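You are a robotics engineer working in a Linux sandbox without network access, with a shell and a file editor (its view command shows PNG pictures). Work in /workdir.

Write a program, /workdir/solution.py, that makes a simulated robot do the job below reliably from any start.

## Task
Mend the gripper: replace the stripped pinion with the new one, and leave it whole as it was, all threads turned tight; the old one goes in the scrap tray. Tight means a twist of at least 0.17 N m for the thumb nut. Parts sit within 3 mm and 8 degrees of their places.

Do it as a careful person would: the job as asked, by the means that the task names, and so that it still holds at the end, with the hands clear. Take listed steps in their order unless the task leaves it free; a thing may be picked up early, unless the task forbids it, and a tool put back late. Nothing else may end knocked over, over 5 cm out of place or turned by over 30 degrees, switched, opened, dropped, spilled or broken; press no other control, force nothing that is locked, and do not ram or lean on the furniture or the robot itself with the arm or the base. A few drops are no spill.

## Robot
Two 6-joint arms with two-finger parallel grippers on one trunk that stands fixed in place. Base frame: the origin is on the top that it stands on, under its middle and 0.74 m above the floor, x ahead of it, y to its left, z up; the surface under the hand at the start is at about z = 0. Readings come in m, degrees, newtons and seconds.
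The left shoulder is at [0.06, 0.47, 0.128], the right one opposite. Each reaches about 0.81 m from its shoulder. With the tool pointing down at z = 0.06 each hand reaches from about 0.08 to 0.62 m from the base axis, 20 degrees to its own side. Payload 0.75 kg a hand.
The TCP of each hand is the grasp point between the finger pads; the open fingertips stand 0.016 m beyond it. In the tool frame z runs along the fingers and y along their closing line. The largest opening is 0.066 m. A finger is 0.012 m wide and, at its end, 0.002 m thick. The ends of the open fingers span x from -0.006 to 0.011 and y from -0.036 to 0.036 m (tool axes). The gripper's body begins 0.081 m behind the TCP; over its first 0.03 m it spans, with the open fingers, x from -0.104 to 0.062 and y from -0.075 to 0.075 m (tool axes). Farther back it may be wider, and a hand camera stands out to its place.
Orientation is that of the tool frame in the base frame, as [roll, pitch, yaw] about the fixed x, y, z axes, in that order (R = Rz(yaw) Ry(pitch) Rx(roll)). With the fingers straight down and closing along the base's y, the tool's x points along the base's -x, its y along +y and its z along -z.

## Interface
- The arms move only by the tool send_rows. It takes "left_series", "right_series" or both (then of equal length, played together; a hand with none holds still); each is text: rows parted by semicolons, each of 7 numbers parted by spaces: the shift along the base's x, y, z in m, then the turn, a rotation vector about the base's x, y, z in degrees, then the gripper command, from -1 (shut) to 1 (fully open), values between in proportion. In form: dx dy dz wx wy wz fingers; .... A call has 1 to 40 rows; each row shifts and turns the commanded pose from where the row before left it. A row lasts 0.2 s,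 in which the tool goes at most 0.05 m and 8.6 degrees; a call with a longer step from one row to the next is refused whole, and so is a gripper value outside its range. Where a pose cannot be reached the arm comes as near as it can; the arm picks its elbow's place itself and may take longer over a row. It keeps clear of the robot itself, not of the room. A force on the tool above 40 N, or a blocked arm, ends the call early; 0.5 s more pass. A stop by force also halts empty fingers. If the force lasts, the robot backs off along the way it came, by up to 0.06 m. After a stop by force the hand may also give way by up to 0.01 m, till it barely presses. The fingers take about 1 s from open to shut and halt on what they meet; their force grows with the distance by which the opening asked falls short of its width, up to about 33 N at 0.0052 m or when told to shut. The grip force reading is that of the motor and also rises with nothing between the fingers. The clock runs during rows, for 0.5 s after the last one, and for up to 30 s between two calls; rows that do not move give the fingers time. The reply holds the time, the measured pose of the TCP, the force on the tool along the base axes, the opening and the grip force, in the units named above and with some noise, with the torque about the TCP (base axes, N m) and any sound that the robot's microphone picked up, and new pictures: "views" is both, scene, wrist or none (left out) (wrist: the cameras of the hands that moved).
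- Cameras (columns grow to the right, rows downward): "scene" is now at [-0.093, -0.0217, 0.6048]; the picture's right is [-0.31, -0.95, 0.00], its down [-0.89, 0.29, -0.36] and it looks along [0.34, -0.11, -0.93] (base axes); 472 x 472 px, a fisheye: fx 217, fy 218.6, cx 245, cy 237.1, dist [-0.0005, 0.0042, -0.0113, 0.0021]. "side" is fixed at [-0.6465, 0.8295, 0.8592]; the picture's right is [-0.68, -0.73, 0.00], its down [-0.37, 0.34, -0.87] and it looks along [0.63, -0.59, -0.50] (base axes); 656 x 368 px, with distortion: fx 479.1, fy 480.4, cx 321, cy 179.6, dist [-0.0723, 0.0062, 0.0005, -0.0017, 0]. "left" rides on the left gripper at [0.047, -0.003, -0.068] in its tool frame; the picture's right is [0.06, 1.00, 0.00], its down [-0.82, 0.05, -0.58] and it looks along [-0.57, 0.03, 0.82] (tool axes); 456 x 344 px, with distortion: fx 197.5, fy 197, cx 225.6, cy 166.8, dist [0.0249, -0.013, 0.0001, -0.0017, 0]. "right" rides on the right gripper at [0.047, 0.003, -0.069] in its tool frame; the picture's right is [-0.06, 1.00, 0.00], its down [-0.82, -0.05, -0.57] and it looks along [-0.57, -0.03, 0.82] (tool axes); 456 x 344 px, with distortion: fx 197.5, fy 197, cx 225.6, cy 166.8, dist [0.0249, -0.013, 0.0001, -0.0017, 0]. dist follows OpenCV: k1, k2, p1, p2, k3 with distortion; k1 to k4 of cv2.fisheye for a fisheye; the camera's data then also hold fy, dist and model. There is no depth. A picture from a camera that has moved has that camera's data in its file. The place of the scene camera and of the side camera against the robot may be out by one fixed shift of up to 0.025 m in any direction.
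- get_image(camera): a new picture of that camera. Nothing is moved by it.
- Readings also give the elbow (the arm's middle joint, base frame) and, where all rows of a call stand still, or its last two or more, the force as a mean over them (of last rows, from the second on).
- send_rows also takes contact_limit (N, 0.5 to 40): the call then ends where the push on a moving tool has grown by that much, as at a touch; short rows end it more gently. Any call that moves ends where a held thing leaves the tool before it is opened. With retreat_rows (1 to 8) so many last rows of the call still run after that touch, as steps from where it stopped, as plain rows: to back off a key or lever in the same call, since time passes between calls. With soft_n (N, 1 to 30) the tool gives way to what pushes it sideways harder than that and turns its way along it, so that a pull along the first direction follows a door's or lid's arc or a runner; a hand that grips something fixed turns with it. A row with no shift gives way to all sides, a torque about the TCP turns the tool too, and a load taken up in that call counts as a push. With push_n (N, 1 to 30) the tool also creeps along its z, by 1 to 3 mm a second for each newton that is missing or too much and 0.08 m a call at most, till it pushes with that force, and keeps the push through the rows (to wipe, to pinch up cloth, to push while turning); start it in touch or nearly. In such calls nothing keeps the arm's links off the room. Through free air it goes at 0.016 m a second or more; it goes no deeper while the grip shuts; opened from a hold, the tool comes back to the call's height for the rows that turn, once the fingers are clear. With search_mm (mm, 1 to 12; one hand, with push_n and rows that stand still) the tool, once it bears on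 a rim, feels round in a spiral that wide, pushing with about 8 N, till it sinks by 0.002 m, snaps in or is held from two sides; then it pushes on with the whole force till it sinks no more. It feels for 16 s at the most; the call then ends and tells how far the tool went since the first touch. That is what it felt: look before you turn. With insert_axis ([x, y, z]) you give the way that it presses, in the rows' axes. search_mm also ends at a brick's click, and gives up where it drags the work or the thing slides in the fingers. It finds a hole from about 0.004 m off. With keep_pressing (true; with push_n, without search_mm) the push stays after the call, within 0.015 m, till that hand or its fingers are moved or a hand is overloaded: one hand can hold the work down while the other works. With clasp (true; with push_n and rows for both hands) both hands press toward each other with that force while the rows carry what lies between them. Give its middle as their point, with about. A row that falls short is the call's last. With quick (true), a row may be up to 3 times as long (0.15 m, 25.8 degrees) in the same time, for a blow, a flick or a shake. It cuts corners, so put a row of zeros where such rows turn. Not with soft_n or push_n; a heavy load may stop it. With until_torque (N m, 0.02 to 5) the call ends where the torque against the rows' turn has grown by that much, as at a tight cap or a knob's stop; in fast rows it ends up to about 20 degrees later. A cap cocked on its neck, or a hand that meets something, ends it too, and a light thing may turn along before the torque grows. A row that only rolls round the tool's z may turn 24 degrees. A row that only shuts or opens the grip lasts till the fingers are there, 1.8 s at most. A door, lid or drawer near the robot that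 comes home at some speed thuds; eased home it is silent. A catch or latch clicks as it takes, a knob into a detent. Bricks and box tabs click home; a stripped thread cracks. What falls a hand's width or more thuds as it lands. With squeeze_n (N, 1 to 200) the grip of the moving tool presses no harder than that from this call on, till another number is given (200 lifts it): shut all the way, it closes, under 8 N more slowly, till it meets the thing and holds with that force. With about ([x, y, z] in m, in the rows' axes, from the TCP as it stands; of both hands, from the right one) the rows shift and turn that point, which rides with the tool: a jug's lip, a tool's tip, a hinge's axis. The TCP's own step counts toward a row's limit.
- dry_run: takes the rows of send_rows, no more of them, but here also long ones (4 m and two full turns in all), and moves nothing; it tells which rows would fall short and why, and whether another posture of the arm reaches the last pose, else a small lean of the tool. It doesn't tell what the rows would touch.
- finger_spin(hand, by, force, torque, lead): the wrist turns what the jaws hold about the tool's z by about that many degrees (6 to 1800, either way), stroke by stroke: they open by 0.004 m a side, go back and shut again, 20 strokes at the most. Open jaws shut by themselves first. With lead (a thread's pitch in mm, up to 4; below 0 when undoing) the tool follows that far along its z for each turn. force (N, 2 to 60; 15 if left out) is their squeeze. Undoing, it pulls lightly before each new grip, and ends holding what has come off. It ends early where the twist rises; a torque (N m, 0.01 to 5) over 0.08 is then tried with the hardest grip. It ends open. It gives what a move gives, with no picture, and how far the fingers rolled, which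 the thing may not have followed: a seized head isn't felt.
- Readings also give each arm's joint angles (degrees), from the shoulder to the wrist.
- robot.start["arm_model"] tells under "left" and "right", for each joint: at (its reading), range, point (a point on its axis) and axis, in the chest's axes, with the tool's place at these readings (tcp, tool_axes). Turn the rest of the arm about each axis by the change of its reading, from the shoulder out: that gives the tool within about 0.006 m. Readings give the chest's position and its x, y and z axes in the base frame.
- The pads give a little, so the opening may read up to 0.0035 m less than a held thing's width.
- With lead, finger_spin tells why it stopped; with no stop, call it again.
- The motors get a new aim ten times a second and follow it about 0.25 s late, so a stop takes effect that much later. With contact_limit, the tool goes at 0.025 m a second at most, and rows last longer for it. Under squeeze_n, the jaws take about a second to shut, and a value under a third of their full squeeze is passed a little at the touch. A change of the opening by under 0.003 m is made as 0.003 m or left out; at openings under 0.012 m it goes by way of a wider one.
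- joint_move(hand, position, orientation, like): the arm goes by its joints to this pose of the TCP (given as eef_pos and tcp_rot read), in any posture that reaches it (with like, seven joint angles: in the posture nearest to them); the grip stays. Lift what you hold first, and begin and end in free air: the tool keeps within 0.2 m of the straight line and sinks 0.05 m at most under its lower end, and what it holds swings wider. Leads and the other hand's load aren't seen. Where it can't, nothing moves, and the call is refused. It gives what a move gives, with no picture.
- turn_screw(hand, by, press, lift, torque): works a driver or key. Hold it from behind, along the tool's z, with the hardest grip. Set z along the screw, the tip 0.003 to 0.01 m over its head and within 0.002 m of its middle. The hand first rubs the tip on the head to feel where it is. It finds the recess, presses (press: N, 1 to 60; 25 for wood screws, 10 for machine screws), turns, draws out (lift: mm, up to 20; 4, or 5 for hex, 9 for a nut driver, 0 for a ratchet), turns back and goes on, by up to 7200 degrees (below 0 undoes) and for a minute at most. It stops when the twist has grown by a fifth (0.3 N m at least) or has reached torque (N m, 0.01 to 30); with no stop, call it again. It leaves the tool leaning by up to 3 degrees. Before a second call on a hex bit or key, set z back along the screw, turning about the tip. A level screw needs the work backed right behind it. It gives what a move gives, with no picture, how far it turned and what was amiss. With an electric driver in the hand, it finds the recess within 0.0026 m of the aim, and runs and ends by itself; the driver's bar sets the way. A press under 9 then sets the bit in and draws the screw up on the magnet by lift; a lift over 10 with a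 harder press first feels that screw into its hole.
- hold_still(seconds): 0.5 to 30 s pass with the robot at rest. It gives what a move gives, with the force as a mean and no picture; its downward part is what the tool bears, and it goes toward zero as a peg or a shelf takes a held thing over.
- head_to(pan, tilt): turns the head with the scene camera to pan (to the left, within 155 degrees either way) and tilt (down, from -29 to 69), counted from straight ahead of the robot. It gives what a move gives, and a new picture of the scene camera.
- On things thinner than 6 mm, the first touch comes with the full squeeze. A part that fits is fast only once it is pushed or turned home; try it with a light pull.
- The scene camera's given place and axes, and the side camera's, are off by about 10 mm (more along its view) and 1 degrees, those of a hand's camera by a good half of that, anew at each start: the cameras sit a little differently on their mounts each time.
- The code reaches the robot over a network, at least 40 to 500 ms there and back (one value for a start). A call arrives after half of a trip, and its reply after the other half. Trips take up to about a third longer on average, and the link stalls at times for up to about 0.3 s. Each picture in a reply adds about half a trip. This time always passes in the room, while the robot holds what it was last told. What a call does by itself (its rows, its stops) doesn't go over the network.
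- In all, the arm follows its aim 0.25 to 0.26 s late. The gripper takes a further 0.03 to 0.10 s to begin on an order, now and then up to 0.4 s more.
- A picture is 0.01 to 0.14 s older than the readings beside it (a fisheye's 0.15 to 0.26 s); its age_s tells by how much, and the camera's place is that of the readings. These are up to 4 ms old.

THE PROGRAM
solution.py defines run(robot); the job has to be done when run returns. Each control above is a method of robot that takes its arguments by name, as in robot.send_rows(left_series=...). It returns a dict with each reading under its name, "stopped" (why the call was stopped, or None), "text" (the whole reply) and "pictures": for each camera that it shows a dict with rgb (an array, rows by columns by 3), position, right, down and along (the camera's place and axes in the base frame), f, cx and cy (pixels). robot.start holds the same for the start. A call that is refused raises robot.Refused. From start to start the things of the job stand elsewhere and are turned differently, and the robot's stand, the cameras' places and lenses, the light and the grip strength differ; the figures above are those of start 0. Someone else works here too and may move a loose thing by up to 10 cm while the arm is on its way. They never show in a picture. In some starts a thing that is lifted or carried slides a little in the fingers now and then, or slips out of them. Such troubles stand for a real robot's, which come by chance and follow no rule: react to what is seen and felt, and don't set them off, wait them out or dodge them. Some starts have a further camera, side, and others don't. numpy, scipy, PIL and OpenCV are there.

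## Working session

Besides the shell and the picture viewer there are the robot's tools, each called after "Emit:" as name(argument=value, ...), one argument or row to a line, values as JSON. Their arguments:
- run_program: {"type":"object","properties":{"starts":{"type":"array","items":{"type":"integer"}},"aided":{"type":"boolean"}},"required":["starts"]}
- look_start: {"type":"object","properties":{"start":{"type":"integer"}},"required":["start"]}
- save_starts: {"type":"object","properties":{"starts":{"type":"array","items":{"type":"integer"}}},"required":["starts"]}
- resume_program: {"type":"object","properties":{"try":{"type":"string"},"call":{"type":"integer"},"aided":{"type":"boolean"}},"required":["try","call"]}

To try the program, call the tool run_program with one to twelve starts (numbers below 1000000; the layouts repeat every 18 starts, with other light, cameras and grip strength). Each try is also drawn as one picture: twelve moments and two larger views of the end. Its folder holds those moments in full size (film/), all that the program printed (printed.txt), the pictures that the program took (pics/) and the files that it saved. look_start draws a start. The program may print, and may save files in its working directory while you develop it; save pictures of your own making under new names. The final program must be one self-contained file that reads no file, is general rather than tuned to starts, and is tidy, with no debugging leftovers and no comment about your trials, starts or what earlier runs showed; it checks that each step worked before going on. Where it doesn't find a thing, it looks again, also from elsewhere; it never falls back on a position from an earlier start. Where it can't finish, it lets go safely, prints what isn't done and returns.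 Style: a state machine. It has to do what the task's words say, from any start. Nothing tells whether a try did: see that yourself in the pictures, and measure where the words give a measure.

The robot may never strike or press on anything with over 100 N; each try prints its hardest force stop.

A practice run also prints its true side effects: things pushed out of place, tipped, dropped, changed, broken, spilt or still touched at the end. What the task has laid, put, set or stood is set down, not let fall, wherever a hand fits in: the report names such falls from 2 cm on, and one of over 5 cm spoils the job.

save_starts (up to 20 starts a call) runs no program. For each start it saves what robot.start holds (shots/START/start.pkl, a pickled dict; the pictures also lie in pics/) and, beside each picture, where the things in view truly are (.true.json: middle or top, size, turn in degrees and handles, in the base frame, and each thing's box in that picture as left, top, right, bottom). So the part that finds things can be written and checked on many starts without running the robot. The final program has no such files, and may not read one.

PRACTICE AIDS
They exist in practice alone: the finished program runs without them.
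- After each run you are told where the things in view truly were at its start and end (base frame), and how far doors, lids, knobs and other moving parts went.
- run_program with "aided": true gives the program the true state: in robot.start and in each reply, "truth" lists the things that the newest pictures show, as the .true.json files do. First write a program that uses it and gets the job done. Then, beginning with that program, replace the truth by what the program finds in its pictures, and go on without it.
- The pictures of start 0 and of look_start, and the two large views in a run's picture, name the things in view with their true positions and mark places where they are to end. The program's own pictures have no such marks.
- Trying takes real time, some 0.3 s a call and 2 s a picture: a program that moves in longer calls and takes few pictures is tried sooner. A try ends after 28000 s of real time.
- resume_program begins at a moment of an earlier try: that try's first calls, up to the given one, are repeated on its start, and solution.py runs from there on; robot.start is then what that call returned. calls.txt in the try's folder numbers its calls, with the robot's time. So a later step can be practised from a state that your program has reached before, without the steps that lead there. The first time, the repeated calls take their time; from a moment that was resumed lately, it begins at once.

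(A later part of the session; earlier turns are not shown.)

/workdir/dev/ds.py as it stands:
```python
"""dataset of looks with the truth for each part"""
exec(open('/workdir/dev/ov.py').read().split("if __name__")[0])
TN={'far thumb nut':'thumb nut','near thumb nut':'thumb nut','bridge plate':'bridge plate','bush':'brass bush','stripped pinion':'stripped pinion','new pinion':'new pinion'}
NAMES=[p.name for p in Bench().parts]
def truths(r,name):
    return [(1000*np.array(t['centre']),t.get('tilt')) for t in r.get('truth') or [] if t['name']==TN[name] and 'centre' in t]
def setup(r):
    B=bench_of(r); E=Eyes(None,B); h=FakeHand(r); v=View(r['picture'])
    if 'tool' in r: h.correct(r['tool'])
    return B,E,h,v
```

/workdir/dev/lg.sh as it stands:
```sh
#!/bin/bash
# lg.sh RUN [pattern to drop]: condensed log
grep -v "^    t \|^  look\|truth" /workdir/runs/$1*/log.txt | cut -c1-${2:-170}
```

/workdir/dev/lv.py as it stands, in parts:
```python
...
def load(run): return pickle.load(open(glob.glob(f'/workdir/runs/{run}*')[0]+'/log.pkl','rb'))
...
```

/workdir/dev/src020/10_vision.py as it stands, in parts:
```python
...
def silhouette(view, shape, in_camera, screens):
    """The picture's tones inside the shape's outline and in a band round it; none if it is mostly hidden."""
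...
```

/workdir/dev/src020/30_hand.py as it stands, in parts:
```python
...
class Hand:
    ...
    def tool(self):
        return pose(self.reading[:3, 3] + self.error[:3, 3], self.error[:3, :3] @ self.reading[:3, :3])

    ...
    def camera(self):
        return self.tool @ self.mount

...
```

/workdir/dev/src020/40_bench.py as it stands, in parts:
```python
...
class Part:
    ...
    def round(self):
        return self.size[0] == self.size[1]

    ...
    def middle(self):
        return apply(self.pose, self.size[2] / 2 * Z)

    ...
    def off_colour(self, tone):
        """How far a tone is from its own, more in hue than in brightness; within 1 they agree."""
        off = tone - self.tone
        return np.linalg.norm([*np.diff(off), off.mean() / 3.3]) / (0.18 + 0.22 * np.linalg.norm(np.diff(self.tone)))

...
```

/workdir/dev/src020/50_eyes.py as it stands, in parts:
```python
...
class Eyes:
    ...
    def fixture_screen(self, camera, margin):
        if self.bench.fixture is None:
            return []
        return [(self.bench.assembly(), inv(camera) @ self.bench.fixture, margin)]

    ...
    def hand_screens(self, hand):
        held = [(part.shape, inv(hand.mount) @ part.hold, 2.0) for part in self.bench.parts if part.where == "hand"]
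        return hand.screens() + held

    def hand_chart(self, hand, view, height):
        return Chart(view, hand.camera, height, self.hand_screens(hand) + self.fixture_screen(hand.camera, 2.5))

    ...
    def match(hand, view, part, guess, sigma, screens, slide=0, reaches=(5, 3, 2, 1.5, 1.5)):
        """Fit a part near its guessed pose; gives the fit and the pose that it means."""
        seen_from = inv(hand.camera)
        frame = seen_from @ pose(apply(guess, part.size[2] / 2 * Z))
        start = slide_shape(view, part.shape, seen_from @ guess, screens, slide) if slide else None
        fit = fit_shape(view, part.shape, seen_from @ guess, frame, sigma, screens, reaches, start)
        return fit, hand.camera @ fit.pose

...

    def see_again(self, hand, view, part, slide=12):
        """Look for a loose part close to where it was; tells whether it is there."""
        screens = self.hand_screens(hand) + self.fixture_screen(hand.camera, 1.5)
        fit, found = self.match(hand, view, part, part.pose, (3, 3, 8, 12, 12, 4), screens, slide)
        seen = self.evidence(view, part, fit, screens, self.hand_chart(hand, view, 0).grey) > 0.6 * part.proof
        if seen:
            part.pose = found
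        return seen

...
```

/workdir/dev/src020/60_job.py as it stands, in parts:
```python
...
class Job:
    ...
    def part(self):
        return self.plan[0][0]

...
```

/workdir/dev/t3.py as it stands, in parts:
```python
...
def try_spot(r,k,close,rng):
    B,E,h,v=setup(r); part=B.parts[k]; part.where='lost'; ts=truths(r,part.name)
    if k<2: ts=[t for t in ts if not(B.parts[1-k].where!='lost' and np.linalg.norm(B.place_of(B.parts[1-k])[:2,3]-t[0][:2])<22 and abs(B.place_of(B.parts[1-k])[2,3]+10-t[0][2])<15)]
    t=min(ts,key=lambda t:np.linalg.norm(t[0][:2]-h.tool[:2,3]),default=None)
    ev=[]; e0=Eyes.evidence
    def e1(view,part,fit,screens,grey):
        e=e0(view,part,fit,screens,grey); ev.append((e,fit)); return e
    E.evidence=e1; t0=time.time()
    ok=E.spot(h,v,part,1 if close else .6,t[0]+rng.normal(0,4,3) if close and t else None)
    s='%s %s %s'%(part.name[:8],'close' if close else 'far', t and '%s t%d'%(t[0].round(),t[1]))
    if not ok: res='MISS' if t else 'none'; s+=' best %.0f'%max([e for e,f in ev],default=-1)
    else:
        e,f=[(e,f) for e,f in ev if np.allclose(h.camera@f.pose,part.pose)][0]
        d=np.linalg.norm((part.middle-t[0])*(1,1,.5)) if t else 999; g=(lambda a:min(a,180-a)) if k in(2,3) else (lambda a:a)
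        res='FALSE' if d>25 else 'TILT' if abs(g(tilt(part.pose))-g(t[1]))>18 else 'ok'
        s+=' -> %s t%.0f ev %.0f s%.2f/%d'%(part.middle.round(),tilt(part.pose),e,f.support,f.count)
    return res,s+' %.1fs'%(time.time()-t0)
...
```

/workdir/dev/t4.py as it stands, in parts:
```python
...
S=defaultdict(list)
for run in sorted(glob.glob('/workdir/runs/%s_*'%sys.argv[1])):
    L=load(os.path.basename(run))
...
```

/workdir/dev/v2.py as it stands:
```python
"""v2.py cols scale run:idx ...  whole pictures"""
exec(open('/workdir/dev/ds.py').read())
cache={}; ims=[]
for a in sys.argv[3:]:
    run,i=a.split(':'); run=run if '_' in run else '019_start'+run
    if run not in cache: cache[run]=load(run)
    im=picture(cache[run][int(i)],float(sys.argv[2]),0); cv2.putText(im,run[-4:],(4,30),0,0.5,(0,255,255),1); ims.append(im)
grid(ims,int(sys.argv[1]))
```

```bash
cd /workdir && export OPENBLAS_NUM_THREADS=1 && cat > dev/t5.py <<'EOF'
"""details of failed see_again"""
exec(open('/workdir/dev/ds.py').read())
for run in sorted(glob.glob('/workdir/runs/%s_*'%sys.argv[1])):
    L=load(os.path.basename(run))
    for i,r in enumerate(L):
        for f in r['fits']:
            if f[0]!='see_again' or f[1] not in NAMES or f[2]: continue
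            B,E,h,v=setup(r); k=NAMES.index(f[1]); part=B.parts[k]; part.where='loose'; part.pose=h.camera@f[3]
            screens=E.hand_screens(h)+E.fixture_screen(h.camera,1.5)
            fit,found=E.match(h,v,part,part.pose,(3,3,8,12,12,4),screens,12)
            grey=E.hand_chart(h,v,0).grey
            inner,band=silhouette(v,part.shape,fit.pose,screens)
            t=truths(r,f[1]); d=min([np.linalg.norm(x[0][:2]-part.middle[:2]) for x in t] or [999])
            print(run[-3:],i,f[1],r['tag'],'s%.2f/%d'%(fit.support,fit.count),len(inner),len(band),len(inner) and (np.median(inner,axis=0)-grey).round(2),grey.round(2),'off %.2f'%(len(inner) and part.off_colour(np.median(inner,axis=0)-grey)),'z %.0f'%h.tool[2,3],'d %.0f'%d)
EOF
python3 dev/t5.py 020; python3 dev/v2.py 3 1.2 020_start202:72 020_start203:77 020_start203:75 020_start204:101 020_start202:71 020_start202:70
```

```text
199 68 new pinion pick_up s0.19/93 317 376 [-0.11 -0.14 -0.18] [4.81 4.87 4.83] off 0.39 z 179 d 5
199 106 far thumb nut pick_up s0.75/130 647 504 [-1.7  -1.67 -1.67] [4.9  4.94 4.87] off 1.07 z 17 d 5
202 72 new pinion pick_up s0.62/267 535 367 [-0.49 -0.52 -0.59] [4.76 4.77 4.73] off 1.03 z 25 d 3
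202 73 new pinion pick_up s0.24/101 296 352 [-0.1  -0.12 -0.17] [4.8  4.8  4.75] off 0.37 z 180 d 3
202 78 new pinion pick_up s0.58/248 545 363 [-0.59 -0.62 -0.69] [4.73 4.74 4.7 ] off 1.19 z 25 d 4
202 83 new pinion pick_up s0.60/258 549 358 [-0.46 -0.47 -0.51] [4.84 4.84 4.79] off 0.94 z 25 d 4
202 88 new pinion pick_up s0.66/287 537 362 [-0.51 -0.54 -0.6 ] [4.8  4.81 4.77] off 1.05 z 25 d 3
202 93 new pinion pick_up s0.58/245 546 367 [-0.59 -0.62 -0.68] [4.76 4.77 4.73] off 1.18 z 25 d 4
202 98 new pinion pick_up s0.63/272 543 367 [-0.77 -0.8  -0.86] [4.84 4.86 4.82] off 1.46 z 25 d 3
202 99 new pinion pick_up s0.76/343 310 357 [0.18 0.15 0.13] [4.76 4.77 4.72] off 0.12 z 181 d 3
202 104 new pinion pick_up s0.67/289 537 361 [-0.78 -0.81 -0.88] [4.86 4.87 4.83] off 1.49 z 24 d 4
202 109 new pinion pick_up s0.66/283 539 361 [-0.53 -0.56 -0.62] [4.73 4.74 4.7 ] off 1.08 z 25 d 3
203 78 new pinion pick_up s0.54/225 568 371 [-0.43 -0.45 -0.51] [4.43 4.41 4.3 ] off 0.91 z 28 d 5
203 83 new pinion pick_up s0.56/248 534 373 [-0.5  -0.52 -0.61] [4.5  4.51 4.44] off 1.07 z 31 d 5
203 88 new pinion pick_up s0.55/227 572 377 [-0.47 -0.49 -0.54] [4.46 4.45 4.34] off 0.96 z 30 d 6
203 93 new pinion pick_up s0.60/240 550 374 [-0.4  -0.42 -0.48] [4.53 4.51 4.4 ] off 0.87 z 28 d 5
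203 98 new pinion pick_up s0.54/230 534 369 [-0.51 -0.55 -0.65] [4.47 4.48 4.41] off 1.11 z 29 d 6
203 103 new pinion pick_up s0.51/220 519 368 [-0.62 -0.65 -0.76] [4.57 4.57 4.51] off 1.30 z 28 d 5
203 108 new pinion pick_up s0.56/234 552 377 [-0.53 -0.54 -0.61] [4.37 4.34 4.23] off 1.07 z 30 d 6
203 113 new pinion pick_up s0.47/196 539 353 [-0.53 -0.56 -0.66] [4.42 4.43 4.35] off 1.14 z 28 d 5
203 118 new pinion pick_up s0.53/226 541 355 [-0.53 -0.57 -0.66] [4.36 4.36 4.28] off 1.13 z 29 d 6
204 97 new pinion pick_up s0.13/57 496 526 [-0.16 -0.17 -0.19] [4.47 4.49 4.38] off 0.46 z 112 d 242
204 98 new pinion pick_up s0.57/245 322 398 [0.25 0.21 0.15] [4.75 4.76 4.66] off 0.18 z 179 d 242
204 104 new pinion pick_up s0.15/64 505 531 [-0.25 -0.26 -0.28] [4.65 4.67 4.56] off 0.61 z 115 d 209
204 105 new pinion pick_up s0.51/180 319 377 [0.26 0.22 0.17] [4.68 4.69 4.6 ] off 0.20 z 178 d 209
204 197 new pinion pick_up s0.15/66 497 540 [-0.16 -0.17 -0.19] [4.5  4.51 4.41] off 0.47 z 113 d 248
204 198 new pinion pick_up s0.61/270 252 310 [-0.1  -0.15 -0.22] [4.83 4.84 4.75] off 0.45 z 178 d 248
204 213 new pinion pick_up s0.46/186 453 560 [0.19 0.14 0.06] [4.54 4.55 4.45] off 0.24 z 118 d 247
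204 214 new pinion pick_up s0.57/218 251 314 [-0.1  -0.15 -0.22] [4.92 4.93 4.84] off 0.46 z 181 d 247
204 220 new pinion pick_up s0.15/65 501 549 [-0.21 -0.24 -0.25] [4.62 4.64 4.52] off 0.56 z 117 d 236
204 222 new pinion pick_up s0.14/61 497 540 [-0.16 -0.16 -0.17] [4.6  4.61 4.5 ] off 0.49 z 112 d 241
204 223 new pinion pick_up s0.53/201 308 402 [0.24 0.21 0.15] [4.73 4.74 4.65] off 0.17 z 199 d 241
204 229 new pinion pick_up s0.45/189 462 568 [ 0.07  0.   -0.07] [4.66 4.68 4.57] off 0.32 z 117 d 185
204 230 new pinion pick_up s0.52/190 260 329 [0.28 0.25 0.21] [4.66 4.66 4.57] off 0.23 z 178 d 185
204 255 new pinion pick_up s0.45/188 456 550 [0.17 0.12 0.06] [4.59 4.6  4.49] off 0.17 z 117 d 245
205 84 bush pick_up s0.78/124 417 490 [ 0.25  0.13 -0.48] [5.12 5.15 5.1 ] off 1.04 z 98 d 3
205 86 bush pick_up s0.69/109 406 482 [ 0.28  0.18 -0.4 ] [5.08 5.11 5.06] off 1.14 z 98 d 3
206 68 new pinion pick_up s0.27/123 297 366 [0.2  0.17 0.13] [4.93 4.94 4.89] off 0.10 z 178 d 3
206 130 near thumb nut pick_up s0.81/139 622 508 [-1.7  -1.69 -1.69] [4.83 4.86 4.81] off 1.08 z 40 d 4
208 68 new pinion pick_up s0.27/102 294 367 [0.19 0.15 0.1 ] [4.97 5.02 4.96] off 0.09 z 180 d 6
```

View /tmp/m.png

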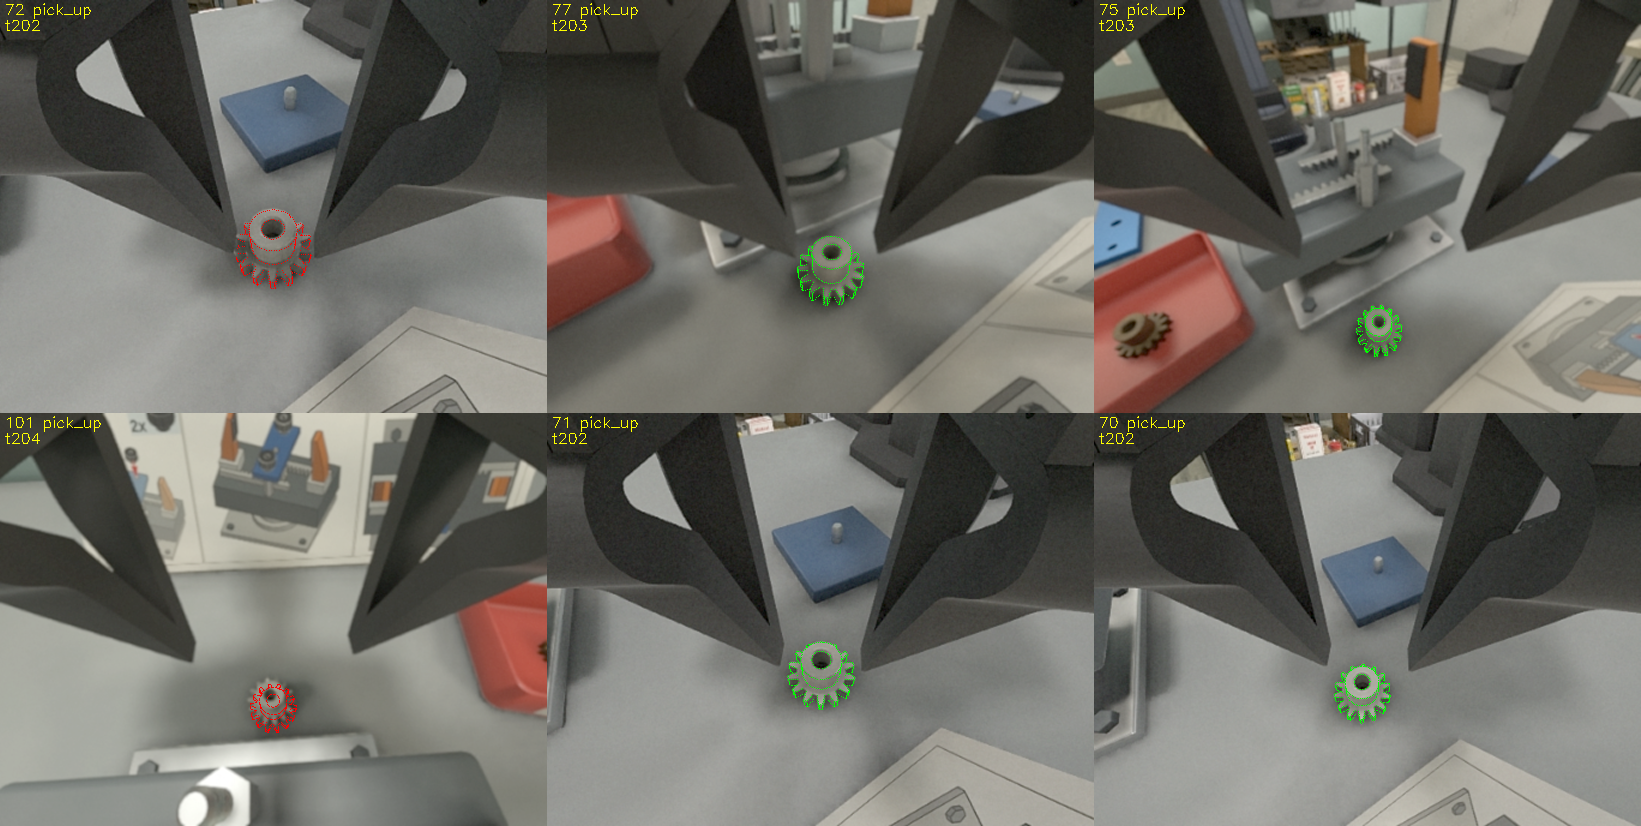

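```bash
cd /workdir && export OPENBLAS_NUM_THREADS=1 && bash dev/lg.sh 020_start204 | grep -v "track" | head -40; python3 - <<'EOF'
exec(open('/workdir/dev/ds.py').read())
L=load('020_start204')
print(L[97]['bench']['leaflet'], L[97]['bench']['fixture'])
print([ (t['name'],t.get('centre'),t.get('size'),t.get('yaw')) for t in L[97]['truth']])
EOF
python3 dev/v2.py 3 1.2 020_start204:97 020_start204:98 020_start204:96 020_start204:95 020_start204:100 020_start204:103
```

```text
STATE 0 survey far thumb nut loose t 0.0 calls 2
STATE 1 register far thumb nut loose t 21.8 calls 15
    spot new pinion True [((0.58), np.int64(258)), ((0.57), np.int64(264)), ((0.57), np.int64(257))] 404 at [ 415.78 -167.97   19.65] tilt 131.5 yaw 49.3 11.1s
    spot new pinion False [((0.5), np.int64(202)), ((0.5), np.int64(198)), ((0.5), np.int64(194))] 73 at [ 415.78 -167.97   19.65] tilt 131.5 yaw 49.3 2.3s
    spot new pinion False [((0.35), np.int64(147)), ((0.35), np.int64(147)), ((0.35), np.int64(146))] 243 at [ 415.78 -167.97   19.65] tilt 131.5 yaw 49.3 6.8s
    spot new pinion True [((0.77), np.int64(271)), ((0.77), np.int64(269)), ((0.77), np.int64(266))] 334 at [280.98  16.96 -10.81] tilt 2.0 yaw 106.3 8.7s
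    spot new pinion False [] 0 at [280.98  16.96 -10.81] tilt 2.0 yaw 106.3 0.2s
    spot new pinion False [((0.78), np.int64(73)), ((0.77), np.int64(72)), ((0.73), np.int64(70))] 563 at [280.98  16.96 -10.81] tilt 2.0 yaw 106.3 13.9s
    spot new pinion False [((0.52), np.int64(190)), ((0.52), np.int64(189)), ((0.52), np.int64(188))] 747 at [280.98  16.96 -10.81] tilt 2.0 yaw 106.3 17.8s
    spot new pinion True [((0.62), np.int64(295)), ((0.62), np.int64(295)), ((0.62), np.int64(290))] 518 at [281.05  16.52   0.06] tilt 0.7 yaw 84.6 13.7s
    spot new pinion False [] 0 at [281.05  16.52   0.06] tilt 0.7 yaw 84.6 0.2s
    spot new pinion True [((0.55), np.int64(187)), ((0.55), np.int64(198)), ((0.55), np.int64(186))] 653 at [218.72  -3.52  81.42] tilt 42.7 yaw 68.6 16.7s
    spot new pinion False [((0.16), np.int64(59)), ((0.15), np.int64(71)), ((0.13), np.int64(52))] 52 at [218.72  -3.52  81.42] tilt 42.7 yaw 68.6 1.7s
    spot new pinion False [((0.51), np.int64(224)), ((0.5), np.int64(223)), ((0.5), np.int64(222))] 369 at [218.72  -3.52  81.42] tilt 42.7 yaw 68.6 9.0s
    spot new pinion False [((0.63), np.int64(119)), ((0.61), np.int64(94)), ((0.61), np.int64(94))] 431 at [218.72  -3.52  81.42] tilt 42.7 yaw 68.6 8.7s
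    spot new pinion False [((0.55), np.int64(237)), ((0.55), np.int64(246)), ((0.54), np.int64(244))] 647 at [218.72  -3.52  81.42] tilt 42.7 yaw 68.6 16.6s
    spot new pinion True [((0.61), np.int64(162)), ((0.55), np.int64(240)), ((0.55), np.int64(240))] 762 at [217.06  -4.    81.94] tilt 40.1 yaw 81.3 15.5s
    spot new pinion False [((0.17), np.int64(63)), ((0.14), np.int64(69)), ((0.14), np.int64(62))] 52 at [217.06  -4.    81.94] tilt 40.1 yaw 81.3 1.8s
    spot new pinion False [((0.57), np.int64(105)), ((0.57), np.int64(101)), ((0.55), np.int64(101))] 622 at [217.06  -4.    81.94] tilt 40.1 yaw 81.3 13.6s
    spot new pinion True [((0.69), np.int64(329)), ((0.69), np.int64(329)), ((0.69), np.int64(329))] 466 at [285.    20.51  -3.83] tilt 0.6 yaw 110.0 10.9s
    spot new pinion False [] 0 at [285.    20.51  -3.83] tilt 0.6 yaw 110.0 0.2s
    spot new pinion True [((0.6), np.int64(111)), ((0.58), np.int64(94)), ((0.57), np.int64(95))] 759 at [180.23 103.29  95.14] tilt 118.8 yaw 111.0 16.4s
    spot new pinion False [] 0 at [180.23 103.29  95.14] tilt 118.8 yaw 111.0 0.2s
    spot new pinion False [((0.67), np.int64(29)), ((0.63), np.int64(130)), ((0.57), np.int64(106))] 542 at [180.23 103.29  95.14] tilt 118.8 yaw 111.0 10.6s
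    spot new pinion False [((0.33), np.int64(131)), ((0.32), np.int64(128)), ((0.32), np.int64(127))] 278 at [180.23 103.29  95.14] tilt 118.8 yaw 111.0 7.7s
    spot new pinion True [((0.65), np.int64(307)), ((0.65), np.int64(305)), ((0.65), np.int64(303))] 501 at [282.42  20.24  -1.87] tilt 1.1 yaw 83.9 10.5s
    spot new pinion False [] 0 at [282.42  20.24  -1.87] tilt 1.1 yaw 83.9 0.1s
    spot new pinion False [((0.86), np.int64(19)), ((0.83), np.int64(15)), ((0.83), np.int64(15))] 435 at [282.42  20.24  -1.87] tilt 1.1 yaw 83.9 10.0s
    spot new pinion True [((0.47), np.int64(198)), ((0.47), np.int64(198)), ((0.45), np.int64(194))] 362 at [442.92  36.5   14.39] tilt 116.0 yaw 73.0 8.8s
    spot new pinion False [((0.25), np.int64(135)), ((0.25), np.int64(126)), ((0.25), np.int64(126))] 73 at [442.92  36.5   14.39] tilt 116.0 yaw 73.0 1.6s
    spot new pinion True [((0.62), np.int64(268)), ((0.61), np.int64(269)), ((0.6), np.int64(260))] 313 at [ 419.87 -183.36   19.97] tilt 104.6 yaw 85.3 7.4s
    spot new pinion True [((0.62), np.int64(267)), ((0.62), np.int64(262)), ((0.61), np.int64(264))] 139 at [ 422.51 -179.19   12.9 ] tilt 103.2 yaw 96.2 3.7s
STATE 2 take_off far thumb nut loose t 774.5 calls 293
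STATE 3 unscrew far thumb nut loose t 800.9 calls 305
    see_on_pin far thumb nut True [((0.72), np.int64(126)), ((0.7), np.int64(123)), ((0.7), np.int64(122))] 3 rise -0.28 0.0s
    see_on_pin far thumb nut True [((0.71), np.int64(124)), ((0.71), np.int64(123)), ((0.7), np.int64(122))] 3 rise -0.03 0.1s
    see_on_pin far thumb nut True [((0.74), np.int64(130)), ((0.73), np.int64(128)), ((0.73), np.int64(127))] 3 rise 0.14 0.0s
    see_on_pin far thumb nut True [((0.74), np.int64(128)), ((0.74), np.int64(128)), ((0.73), np.int64(127))] 3 rise 0.70 0.1s
    see_on_pin far thumb nut True [((0.76), np.int64(133)), ((0.76), np.int64(133)), ((0.76), np.int64(132))] 3 rise 1.22 0.1s
    see_on_pin far thumb nut True [((0.75), np.int64(130)), ((0.75), np.int64(130)), ((0.74), np.int64(129))] 3 rise 1.84 0.1s
[[  1.     0.01   0.   431.17]
 [ -0.01   1.     0.   -20.22]
 [  0.     0.     1.     0.  ]
 [  0.     0.     0.     1.  ]] [[  1.     0.01   0.   195.03]
 [ -0.01   1.     0.    30.56]
 [  0.     0.     1.     0.  ]
 [  0.     0.     0.     1.  ]]
[('new pinion', [0.279, 0.019, 0.01], [0.031, 0.032, 0.02], -83.0), ('brass bush', [0.104, -0.212, 0.006], [0.02, 0.019, 0.012], -62.0), ('bridge plate', [0.263, -0.367, 0.004], [0.04, 0.098, 0.008], -92.0), ('thumb nut', [0.169, -0.19, 0.01], [0.025, 0.024, 0.02], -4.0), ('thumb nut', [0.121, -0.123, 0.01], [0.025, 0.024, 0.02], -179.0), ('stripped pinion', [0.297, -0.203, 0.014], [0.031, 0.032, 0.02], -52.0), ('scrap tray', None, [0.124, 0.094], -104.0), ('scrap tray', [0.299, -0.202, 0.016], [0.13, 0.1, 0.032], -104.0), ('leaflet', [0.513, -0.022, 0.133], [0.42, 0.193, 0.265], -90.0), ('peg stand', [0.21, 0.27, 0.012], [0.07, 0.07, 0.024], -90.0)]
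```

View /tmp/m.png

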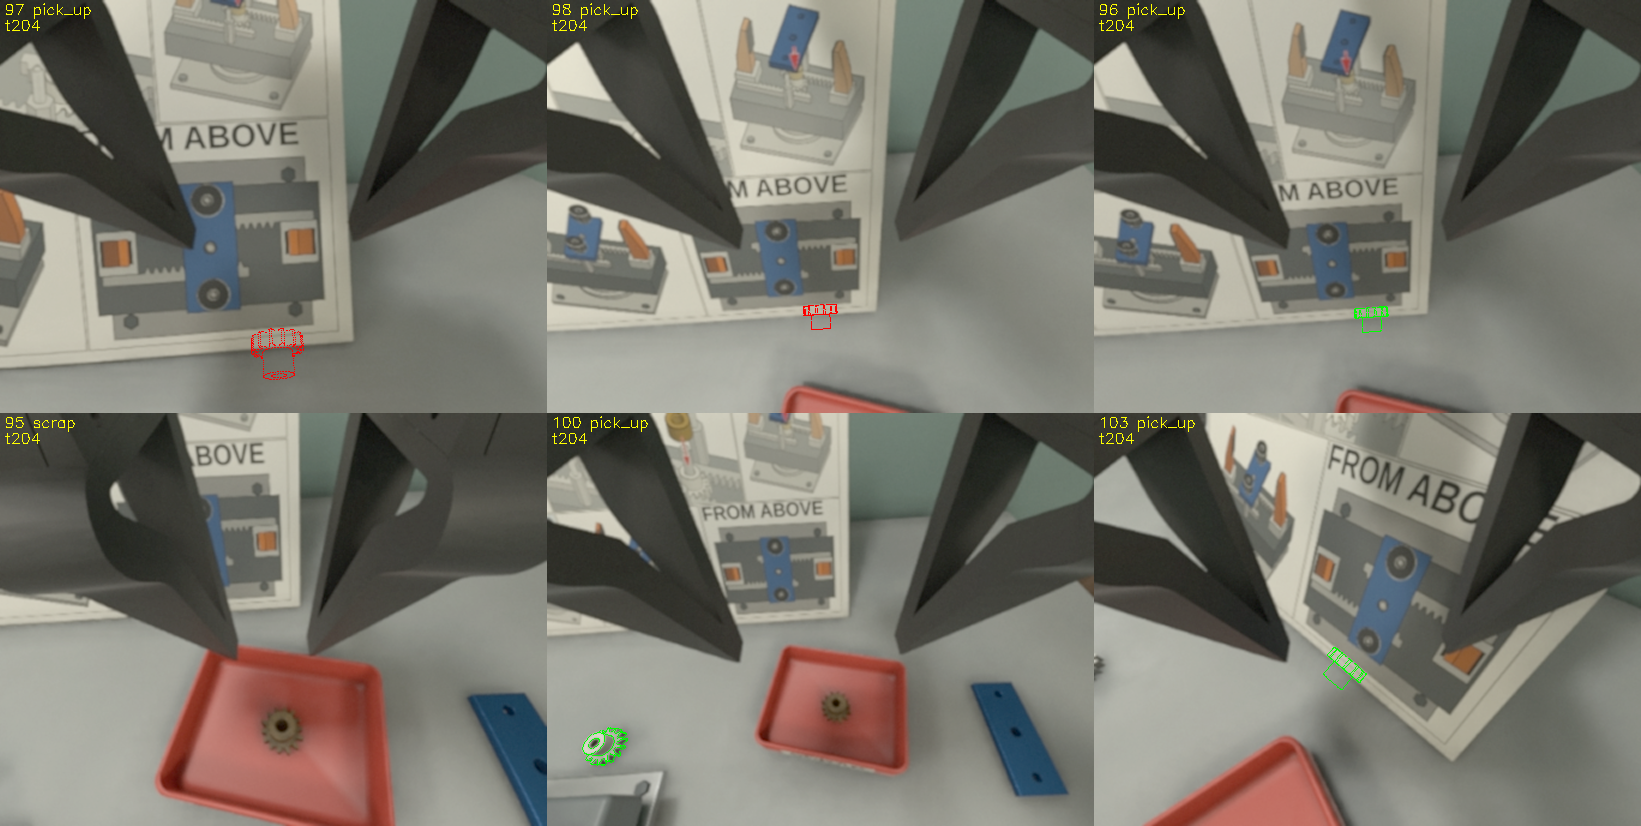

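```bash
cd /workdir && for r in 020_start201 020_start203; do n=$(grep -n "TROUBLE.*stopped" runs/$r/log.txt | cut -d: -f1); for k in $n; do echo == $r $k; sed -n "$((k-12)),$((k+8))p" runs/$r/log.txt | grep -v truth | sed 's/ gf [0-9.]*//; s/ q5 [-0-9.]*//; s/np.int64//g' | cut -c1-170; done; done; cat runs/020_start205/printed.txt; grep -n "STATE\|TROUBLE" runs/020_start205/log.txt | cut -c1-120
```

```text
== 020_start201 522
    t 678.2 r p [ 135.6 -261.6   60.9] r [ 0.   0.  -0.2] gap 39.2 F [1.8, 0.0, 1.2] tw -0.05 
  look 52 right t 678.2
    see_hold bridge plate True [((0.91), (191))] 1 hold [ 3.   -0.04 15.37] [-0.19 -0.02  0.17] 0.0s
    t 680.9 r p [ 134.9 -262.4   29.7] r [-0.1  0.   0.2] gap 39.2 F [-0.9, -3.5, 1.0] tw 0.06 
    t 682.5 r p [ 134.5 -262.3   26.7] r [-0.1  0.   0.2] gap 39.2 F [0.4, 1.5, 6.4] tw -0.01 
    t 684.0 r p [ 134.4 -261.9   22.9] r [-0.2  0.   0.2] gap 39.2 F [2.3, 1.1, 7.6] tw 0.05 
    t 685.6 r p [ 134.5 -261.4   20.2] r [-0.1 -0.1  0.2] gap 39.2 F [0.1, 1.6, 7.3] tw 0.04 
    t 687.2 r p [ 134.6 -261.2   17. ] r [-0.1 -0.1  0.2] gap 39.2 F [2.0, 1.4, 6.7] tw 0.05 
    t 688.8 r p [ 134.5 -261.4   16.6] r [-0.1 -0.1  0.3] gap 39.2 F [-0.4, 1.2, 21.7] tw 0.08 
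    t 690.2 r p [ 134.5 -261.4   16.7] r [ 0.1 -0.1  0.3] gap 39.2 F [-1.3, -1.5, 2.7] tw 0.06 stopped in row 5 (right hand): the force on the tool passed its limit at 43
      TEXT stops so far: 1, the hardest at 43 N
TROUBLE park Trouble('the right arm was stopped: stopped in row 5 (right hand): the force on the tool passed its limit at 43 N (the readings are from after the stop); the
STATE 16 recover bridge plate loose t 690.2 calls 374
    t 691.6 r p [ 134.6 -261.1   16.9] r [ 0.1 -0.1  0.2] gap 39.2 F [-0.1, -0.5, -7.0] tw 0.04 
      TEXT stops so far: 1, the hardest at 43 N
    t 693.2 r p [ 136.4 -258.6   24. ] r [ 0.4 -0.4  0.3] gap 39.2 F [0.9, -0.8, -11.8] tw -0.05 
      TEXT stops so far: 1, the hardest at 43 N
    t 694.8 r p [ 136.2 -258.2   30.5] r [ 0.4 -0.4  0.2] gap 39.2 F [-0.5, -0.6, -13.2] tw -0.09 
      TEXT stops so far: 1, the hardest at 43 N
    t 696.3 r p [ 136.2 -258.3   36.6] r [ 0.4 -0.4  0.2] gap 39.2 F [0.5, -0.7, -12.5] tw -0.04 
== 020_start201 573
    t 721.1 r p [ 111.7 -261.8   26.1] r [-0.2  0.2  0. ] gap 39.2 F [1.9, 0.9, 6.7] tw 0.04 
      TEXT stops so far: 1, the hardest at 43 N
    t 722.6 r p [ 111.5 -261.4   22.9] r [-0.2  0.2  0.1] gap 39.2 F [1.1, 2.1, 7.1] tw 0.06 
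      TEXT stops so far: 1, the hardest at 43 N
    t 724.2 r p [ 111.9 -261.1   20.2] r [-0.2  0.2  0. ] gap 39.2 F [0.2, 0.5, 7.1] tw 0.01 
      TEXT stops so far: 1, the hardest at 43 N
    t 725.8 r p [ 111.8 -260.4   16.6] r [-0.2  0.2  0. ] gap 39.2 F [0.7, 2.0, 11.2] tw 0.04 
      TEXT stops so far: 1, the hardest at 43 N
    t 727.4 r p [ 111.9 -260.4   16.5] r [-0.1  0.2  0. ] gap 38.9 F [-1.1, -5.4, 32.0] tw 0.08 
      TEXT stops so far: 1, the hardest at 43 N
    t 728.5 r p [ 111.9 -260.4   16.6] r [0.  0.2 0.1] gap 39.2 F [-2.6, -1.2, 3.5] tw 0.06 stopped in row 4 (right hand): the force on the tool passed its limit at 45 N 
      TEXT stops so far: 2, the hardest at 45 N
TROUBLE park Trouble('the right arm was stopped: stopped in row 4 (right hand): the force on the tool passed its limit at 45 N (the readings are from after the stop); the
STATE 19 recover bridge plate loose t 728.5 calls 397
    t 729.9 r p [ 112.  -260.2   16.8] r [0.  0.2 0. ] gap 39.2 F [-0.3, -0.7, -2.8] tw -0.05 
      TEXT stops so far: 2, the hardest at 45 N
    t 731.5 r p [ 112.7 -257.1   24.5] r [0.3 0.1 0.1] gap 39.2 F [-0.7, 0.0, -12.1] tw -0.01 
      TEXT stops so far: 2, the hardest at 45 N
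    t 733.0 r p [ 112.7 -257.3   30.1] r [0.4 0.1 0.1] gap 39.2 F [0.3, 1.7, -12.1] tw -0.03 
      TEXT stops so far: 2, the hardest at 45 N
    t 734.6 r p [ 113.5 -256.9   36.5] r [ 0.6 -0.3 -0. ] gap 39.2 F [1.4, 2.7, -10.8] tw -0.06 
== 020_start201 624
    t 759.6 r p [ 149.2 -251.6   26.4] r [ 0.2  0.2 -0.3] gap 39.2 F [0.8, 2.4, 6.6] tw 0.02 
      TEXT stops so far: 2, the hardest at 45 N
    t 761.2 r p [ 149.2 -251.5   23.4] r [ 0.2  0.1 -0.3] gap 39.2 F [-0.2, 2.0, 7.2] tw 0.01 
      TEXT stops so far: 2, the hardest at 45 N
    t 762.8 r p [ 149.1 -250.7   20.4] r [ 0.3  0.1 -0.2] gap 39.2 F [1.9, 0.9, 6.7] tw 0.08 
      TEXT stops so far: 2, the hardest at 45 N
    t 764.3 r p [ 148.7 -250.9   17.2] r [ 0.2  0.1 -0.2] gap 39.2 F [0.7, 2.2, 6.3] tw 0.07 
      TEXT stops so far: 2, the hardest at 45 N
    t 765.9 r p [ 148.7 -251.    16.8] r [ 0.3  0.1 -0.3] gap 39.2 F [2.4, 0.4, 23.9] tw -0.09 
      TEXT stops so far: 2, the hardest at 45 N
    t 767.3 r p [ 148.7 -251.    16.9] r [ 0.3 -0.1 -0.4] gap 39.2 F [0.9, 0.9, 0.9] tw -0.07 stopped in row 5 (right hand): the force on the tool passed its limit at 43 
      TEXT stops so far: 3, the hardest at 45 N
TROUBLE park Trouble('the right arm was stopped: stopped in row 5 (right hand): the force on the tool passed its limit at 43 N (the readings are from after the stop); the
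STATE 22 recover bridge plate loose t 767.3 calls 420
    t 768.7 r p [ 148.9 -250.8   17.1] r [ 0.3  0.  -0.3] gap 39.2 F [-1.4, -1.1, -5.1] tw 0.06 
      TEXT stops so far: 3, the hardest at 45 N
    t 770.3 r p [ 150.6 -248.1   25.5] r [ 0.7 -0.3 -0.2] gap 39.2 F [-0.3, -0.3, -11.9] tw -0.06 
      TEXT stops so far: 3, the hardest at 45 N
    t 771.8 r p [ 150.6 -248.2   32. ] r [ 0.8 -0.3 -0.2] gap 39.2 F [-0.1, -0.7, -10.9] tw -0.05 
      TEXT stops so far: 3, the hardest at 45 N
    t 773.4 r p [ 150.4 -248.2   37.5] r [ 0.7 -0.2 -0.3] gap 39.2 F [0.7, -1.2, -12.3] tw -0.07 
== 020_start203 411
    t 666.1 r p [106.1  27.2 142. ] r [ -0.1   0.4 -73.2] gap 34.6 F [1.8, 11.4, 3.5] tw 0.02 
  look 40 right t 666.1
    track  True [((0.56), (817)), ((0.25), (324)), ((0.2), (316))] 3 err [ 0.53  0.74 -0.79] [-0.22 -1.16  0.82] 0.4s
    see_on_pin near thumb nut True [((0.71), (123)), ((0.71), (122)), ((0.7), (121))] 3 rise 3.91 0.1s
    t 669.9 r p [106.3  26.9 139.1] r [ -0.1  -0.  -73.4] gap 34.6 F [-0.2, 3.0, 1.3] tw -0.01 
    t 671.7 r p [106.   26.9 139.1] r [ -0.1  -0.  -73.4] gap 23.6 F [0.0, 2.7, 0.2] tw -0.01 
    t 675.9 r p [105.9  27.4 139.4] r [  0.3   0.  106.4] gap 23.2 F [-1.1, -7.6, -0.4] tw -0.07 
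    t 677.8 r p [105.8  27.7 139.6] r [ -0.1   0.6 106.5] gap 23.2 F [-1.5, -15.7, -11.8] tw 0.02 
    t 679.7 r p [105.8  27.7 139.6] r [ -0.2   0.6 106.4] gap 23.2 F [-0.1, 2.5, -10.8] tw 0.08 
    t 681.3 r p [106.3  26.5 142.2] r [ -0.5   0.7 106.4] gap 22.8 F [0.9, 7.2, 5.1] tw -0.03 stopped in row 4 (right hand): the force on the tool passed its limit at 40 
      TEXT stops so far: 1, the hardest at 40 N
TROUBLE unscrew Trouble('the right arm was stopped: stopped in row 4 (right hand): the force on the tool passed its limit at 40 N (the readings are from after the stop); 
STATE 9 recover near thumb nut loose t 681.3 calls 296
    t 683.0 r p [106.3  26.5 142.3] r [ -0.6   0.8 106.4] gap 22.8 F [-1.4, -14.0, -16.1] tw 0.04 
      TEXT stops so far: 1, the hardest at 40 N
    t 684.6 r p [105.6  27.7 143. ] r [ -0.3   0.6 106.4] gap 36.9 F [0.6, 11.3, -1.2] tw -0.05 
      TEXT stops so far: 1, the hardest at 40 N
    t 688.4 r p [105.2  28.7 217.7] r [  0.8  -0.7 106.5] gap 36.9 F [-1.6, -21.7, -11.9] tw -0.02 
      TEXT stops so far: 1, the hardest at 40 N
    t 689.5 r p [105.1  29.1 217. ] r [  0.7  -0.7 106.5] gap 36.9 F [1.0, 16.6, 9.0] tw -0.05 
lift: the right arm was stopped: stopped in row 5 (right hand): the held thing left the tool; the commanded pose is now the measured one
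pick_up: the bush isn't where it was
pick_up: the bush isn't where it was
release: the bush isn't in its seat
left 0 looks 169 calls 1247 real 1732 cpu 88
3:STATE 0 survey far thumb nut loose t 0.0 calls 2
17:STATE 1 register far thumb nut loose t 14.2 calls 13
48:STATE 2 take_off far thumb nut loose t 73.0 calls 37
72:STATE 3 unscrew far thumb nut loose t 107.7 calls 54
215:STATE 4 lift far thumb nut loose t 335.3 calls 160
219:STATE 5 carry far thumb nut loose t 340.9 calls 163
224:STATE 6 park far thumb nut loose t 340.9 calls 164
248:STATE 7 take_off near thumb nut loose t 374.7 calls 183
267:STATE 8 unscrew near thumb nut loose t 394.5 calls 195
414:STATE 9 lift near thumb nut loose t 619.9 calls 302
418:STATE 10 carry near thumb nut loose t 625.8 calls 305
423:STATE 11 park near thumb nut loose t 625.8 calls 306
449:STATE 12 take_off bridge plate loose t 663.2 calls 327
470:STATE 13 lift bridge plate loose t 688.4 calls 341
473:TROUBLE lift Trouble('the right arm was stopped: stopped in row 5 (right hand): the held thing left the tool; the co
474:STATE 14 recover bridge plate loose t 692.0 calls 343
479:STATE 15 locate bridge plate loose t 700.1 calls 347
487:STATE 16 take_off bridge plate loose t 705.0 calls 351
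507:STATE 17 lift bridge plate loose t 737.7 calls 364
514:STATE 18 carry bridge plate loose t 748.4 calls 370
519:STATE 19 park bridge plate loose t 748.4 calls 371
546:STATE 20 take_off bush loose t 787.1 calls 393
571:STATE 21 lift bush loose t 823.0 calls 411
579:STATE 22 carry bush loose t 835.2 calls 418
584:STATE 23 park bush loose t 835.2 calls 419
611:STATE 24 take_off stripped pinion tray t 874.0 calls 441
632:STATE 25 lift stripped pinion tray t 898.7 calls 455
643:STATE 26 carry stripped pinion tray t 916.0 calls 465
648:STATE 27 scrap stripped pinion tray t 916.0 calls 466
680:STATE 28 pick_up new pinion seat t 955.7 calls 491
717:STATE 29 lift new pinion seat t 998.1 calls 517
721:STATE 30 carry new pinion seat t 1003.8 calls 520
725:STATE 31 fit new pinion seat t 1003.8 calls 521
769:STATE 32 release new pinion seat t 1053.8 calls 552
778:STATE 33 pick_up bush seat t 1063.5 calls 557
800:TROUBLE pick_up Trouble("the bush isn't where it was")
801:STATE 34 recover bush seat t 1097.4 calls 574
805:STATE 35 locate bush seat t 1105.1 calls 577
806:STATE 36 pick_up bush seat t 1105.1 calls 577
822:TROUBLE pick_up Trouble("the bush isn't where it was")
823:STATE 37 recover bush seat t 1130.2 calls 588
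827:STATE 38 locate bush seat t 1137.9 calls 591
828:STATE 39 pick_up bush seat t 1137.9 calls 591
861:STATE 40 lift bush seat t 1180.6 calls 613
865:STATE 41 carry bush seat t 1186.2 calls 616
869:STATE 42 fit bush seat t 1186.2 calls 617
908:STATE 43 release bush seat t 1233.1 calls 643
916:TROUBLE release Trouble("the bush isn't in its seat")
917:STATE 44 recover bush seat t 1239.0 calls 647
921:STATE 45 locate bush seat t 1245.8 calls 650
930:STATE 46 take_off bush seat t 1254.2 calls 655
950:STATE 47 lift bush seat t 1278.0 calls 668
958:STATE 48 carry bush seat t 1290.2 calls 675
963:STATE 49 fit bush seat t 1290.2 calls 676
1002:STATE 50 release bush seat t 1337.4 calls 702
1011:STATE 51 pick_up bridge plate seat t 1347.3 calls 707
1044:STATE 52 lift bridge plate seat t 1380.1 calls 729
1048:STATE 53 carry bridge plate seat t 1385.7 calls 732
1052:STATE 54 fit bridge plate seat t 1385.7 calls 733
1092:STATE 55 release bridge plate seat t 1432.8 calls 760
1101:STATE 56 pick_up far thumb nut seat t 1442.5 calls 765
1132:STATE 57 lift far thumb nut seat t 1471.5 calls 785
1136:STATE 58 carry far thumb nut seat t 1477.1 calls 788
1140:STATE 59 fit far thumb nut seat t 1477.1 calls 789
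1173:STATE 60 screw far thumb nut seat t 1509.5 calls 809
1390:STATE 61 tighten far thumb nut seat t 1851.0 calls 986
1404:STATE 62 release far thumb nut seat t 1867.0 calls 996
1413:STATE 63 pick_up near thumb nut seat t 1875.9 calls 1001
1445:STATE 64 lift near thumb nut seat t 1905.9 calls 1022
1449:STATE 65 carry near thumb nut seat t 1911.5 calls 1025
1453:STATE 66 fit near thumb nut seat t 1911.5 calls 1026
1491:STATE 67 screw near thumb nut seat t 1958.1 calls 1051
1702:STATE 68 tighten near thumb nut seat t 2286.6 calls 1222
1722:STATE 69 release near thumb nut seat t 2311.5 calls 1238
1731:STATE 70 finish   t 2320.5 calls 1243
```

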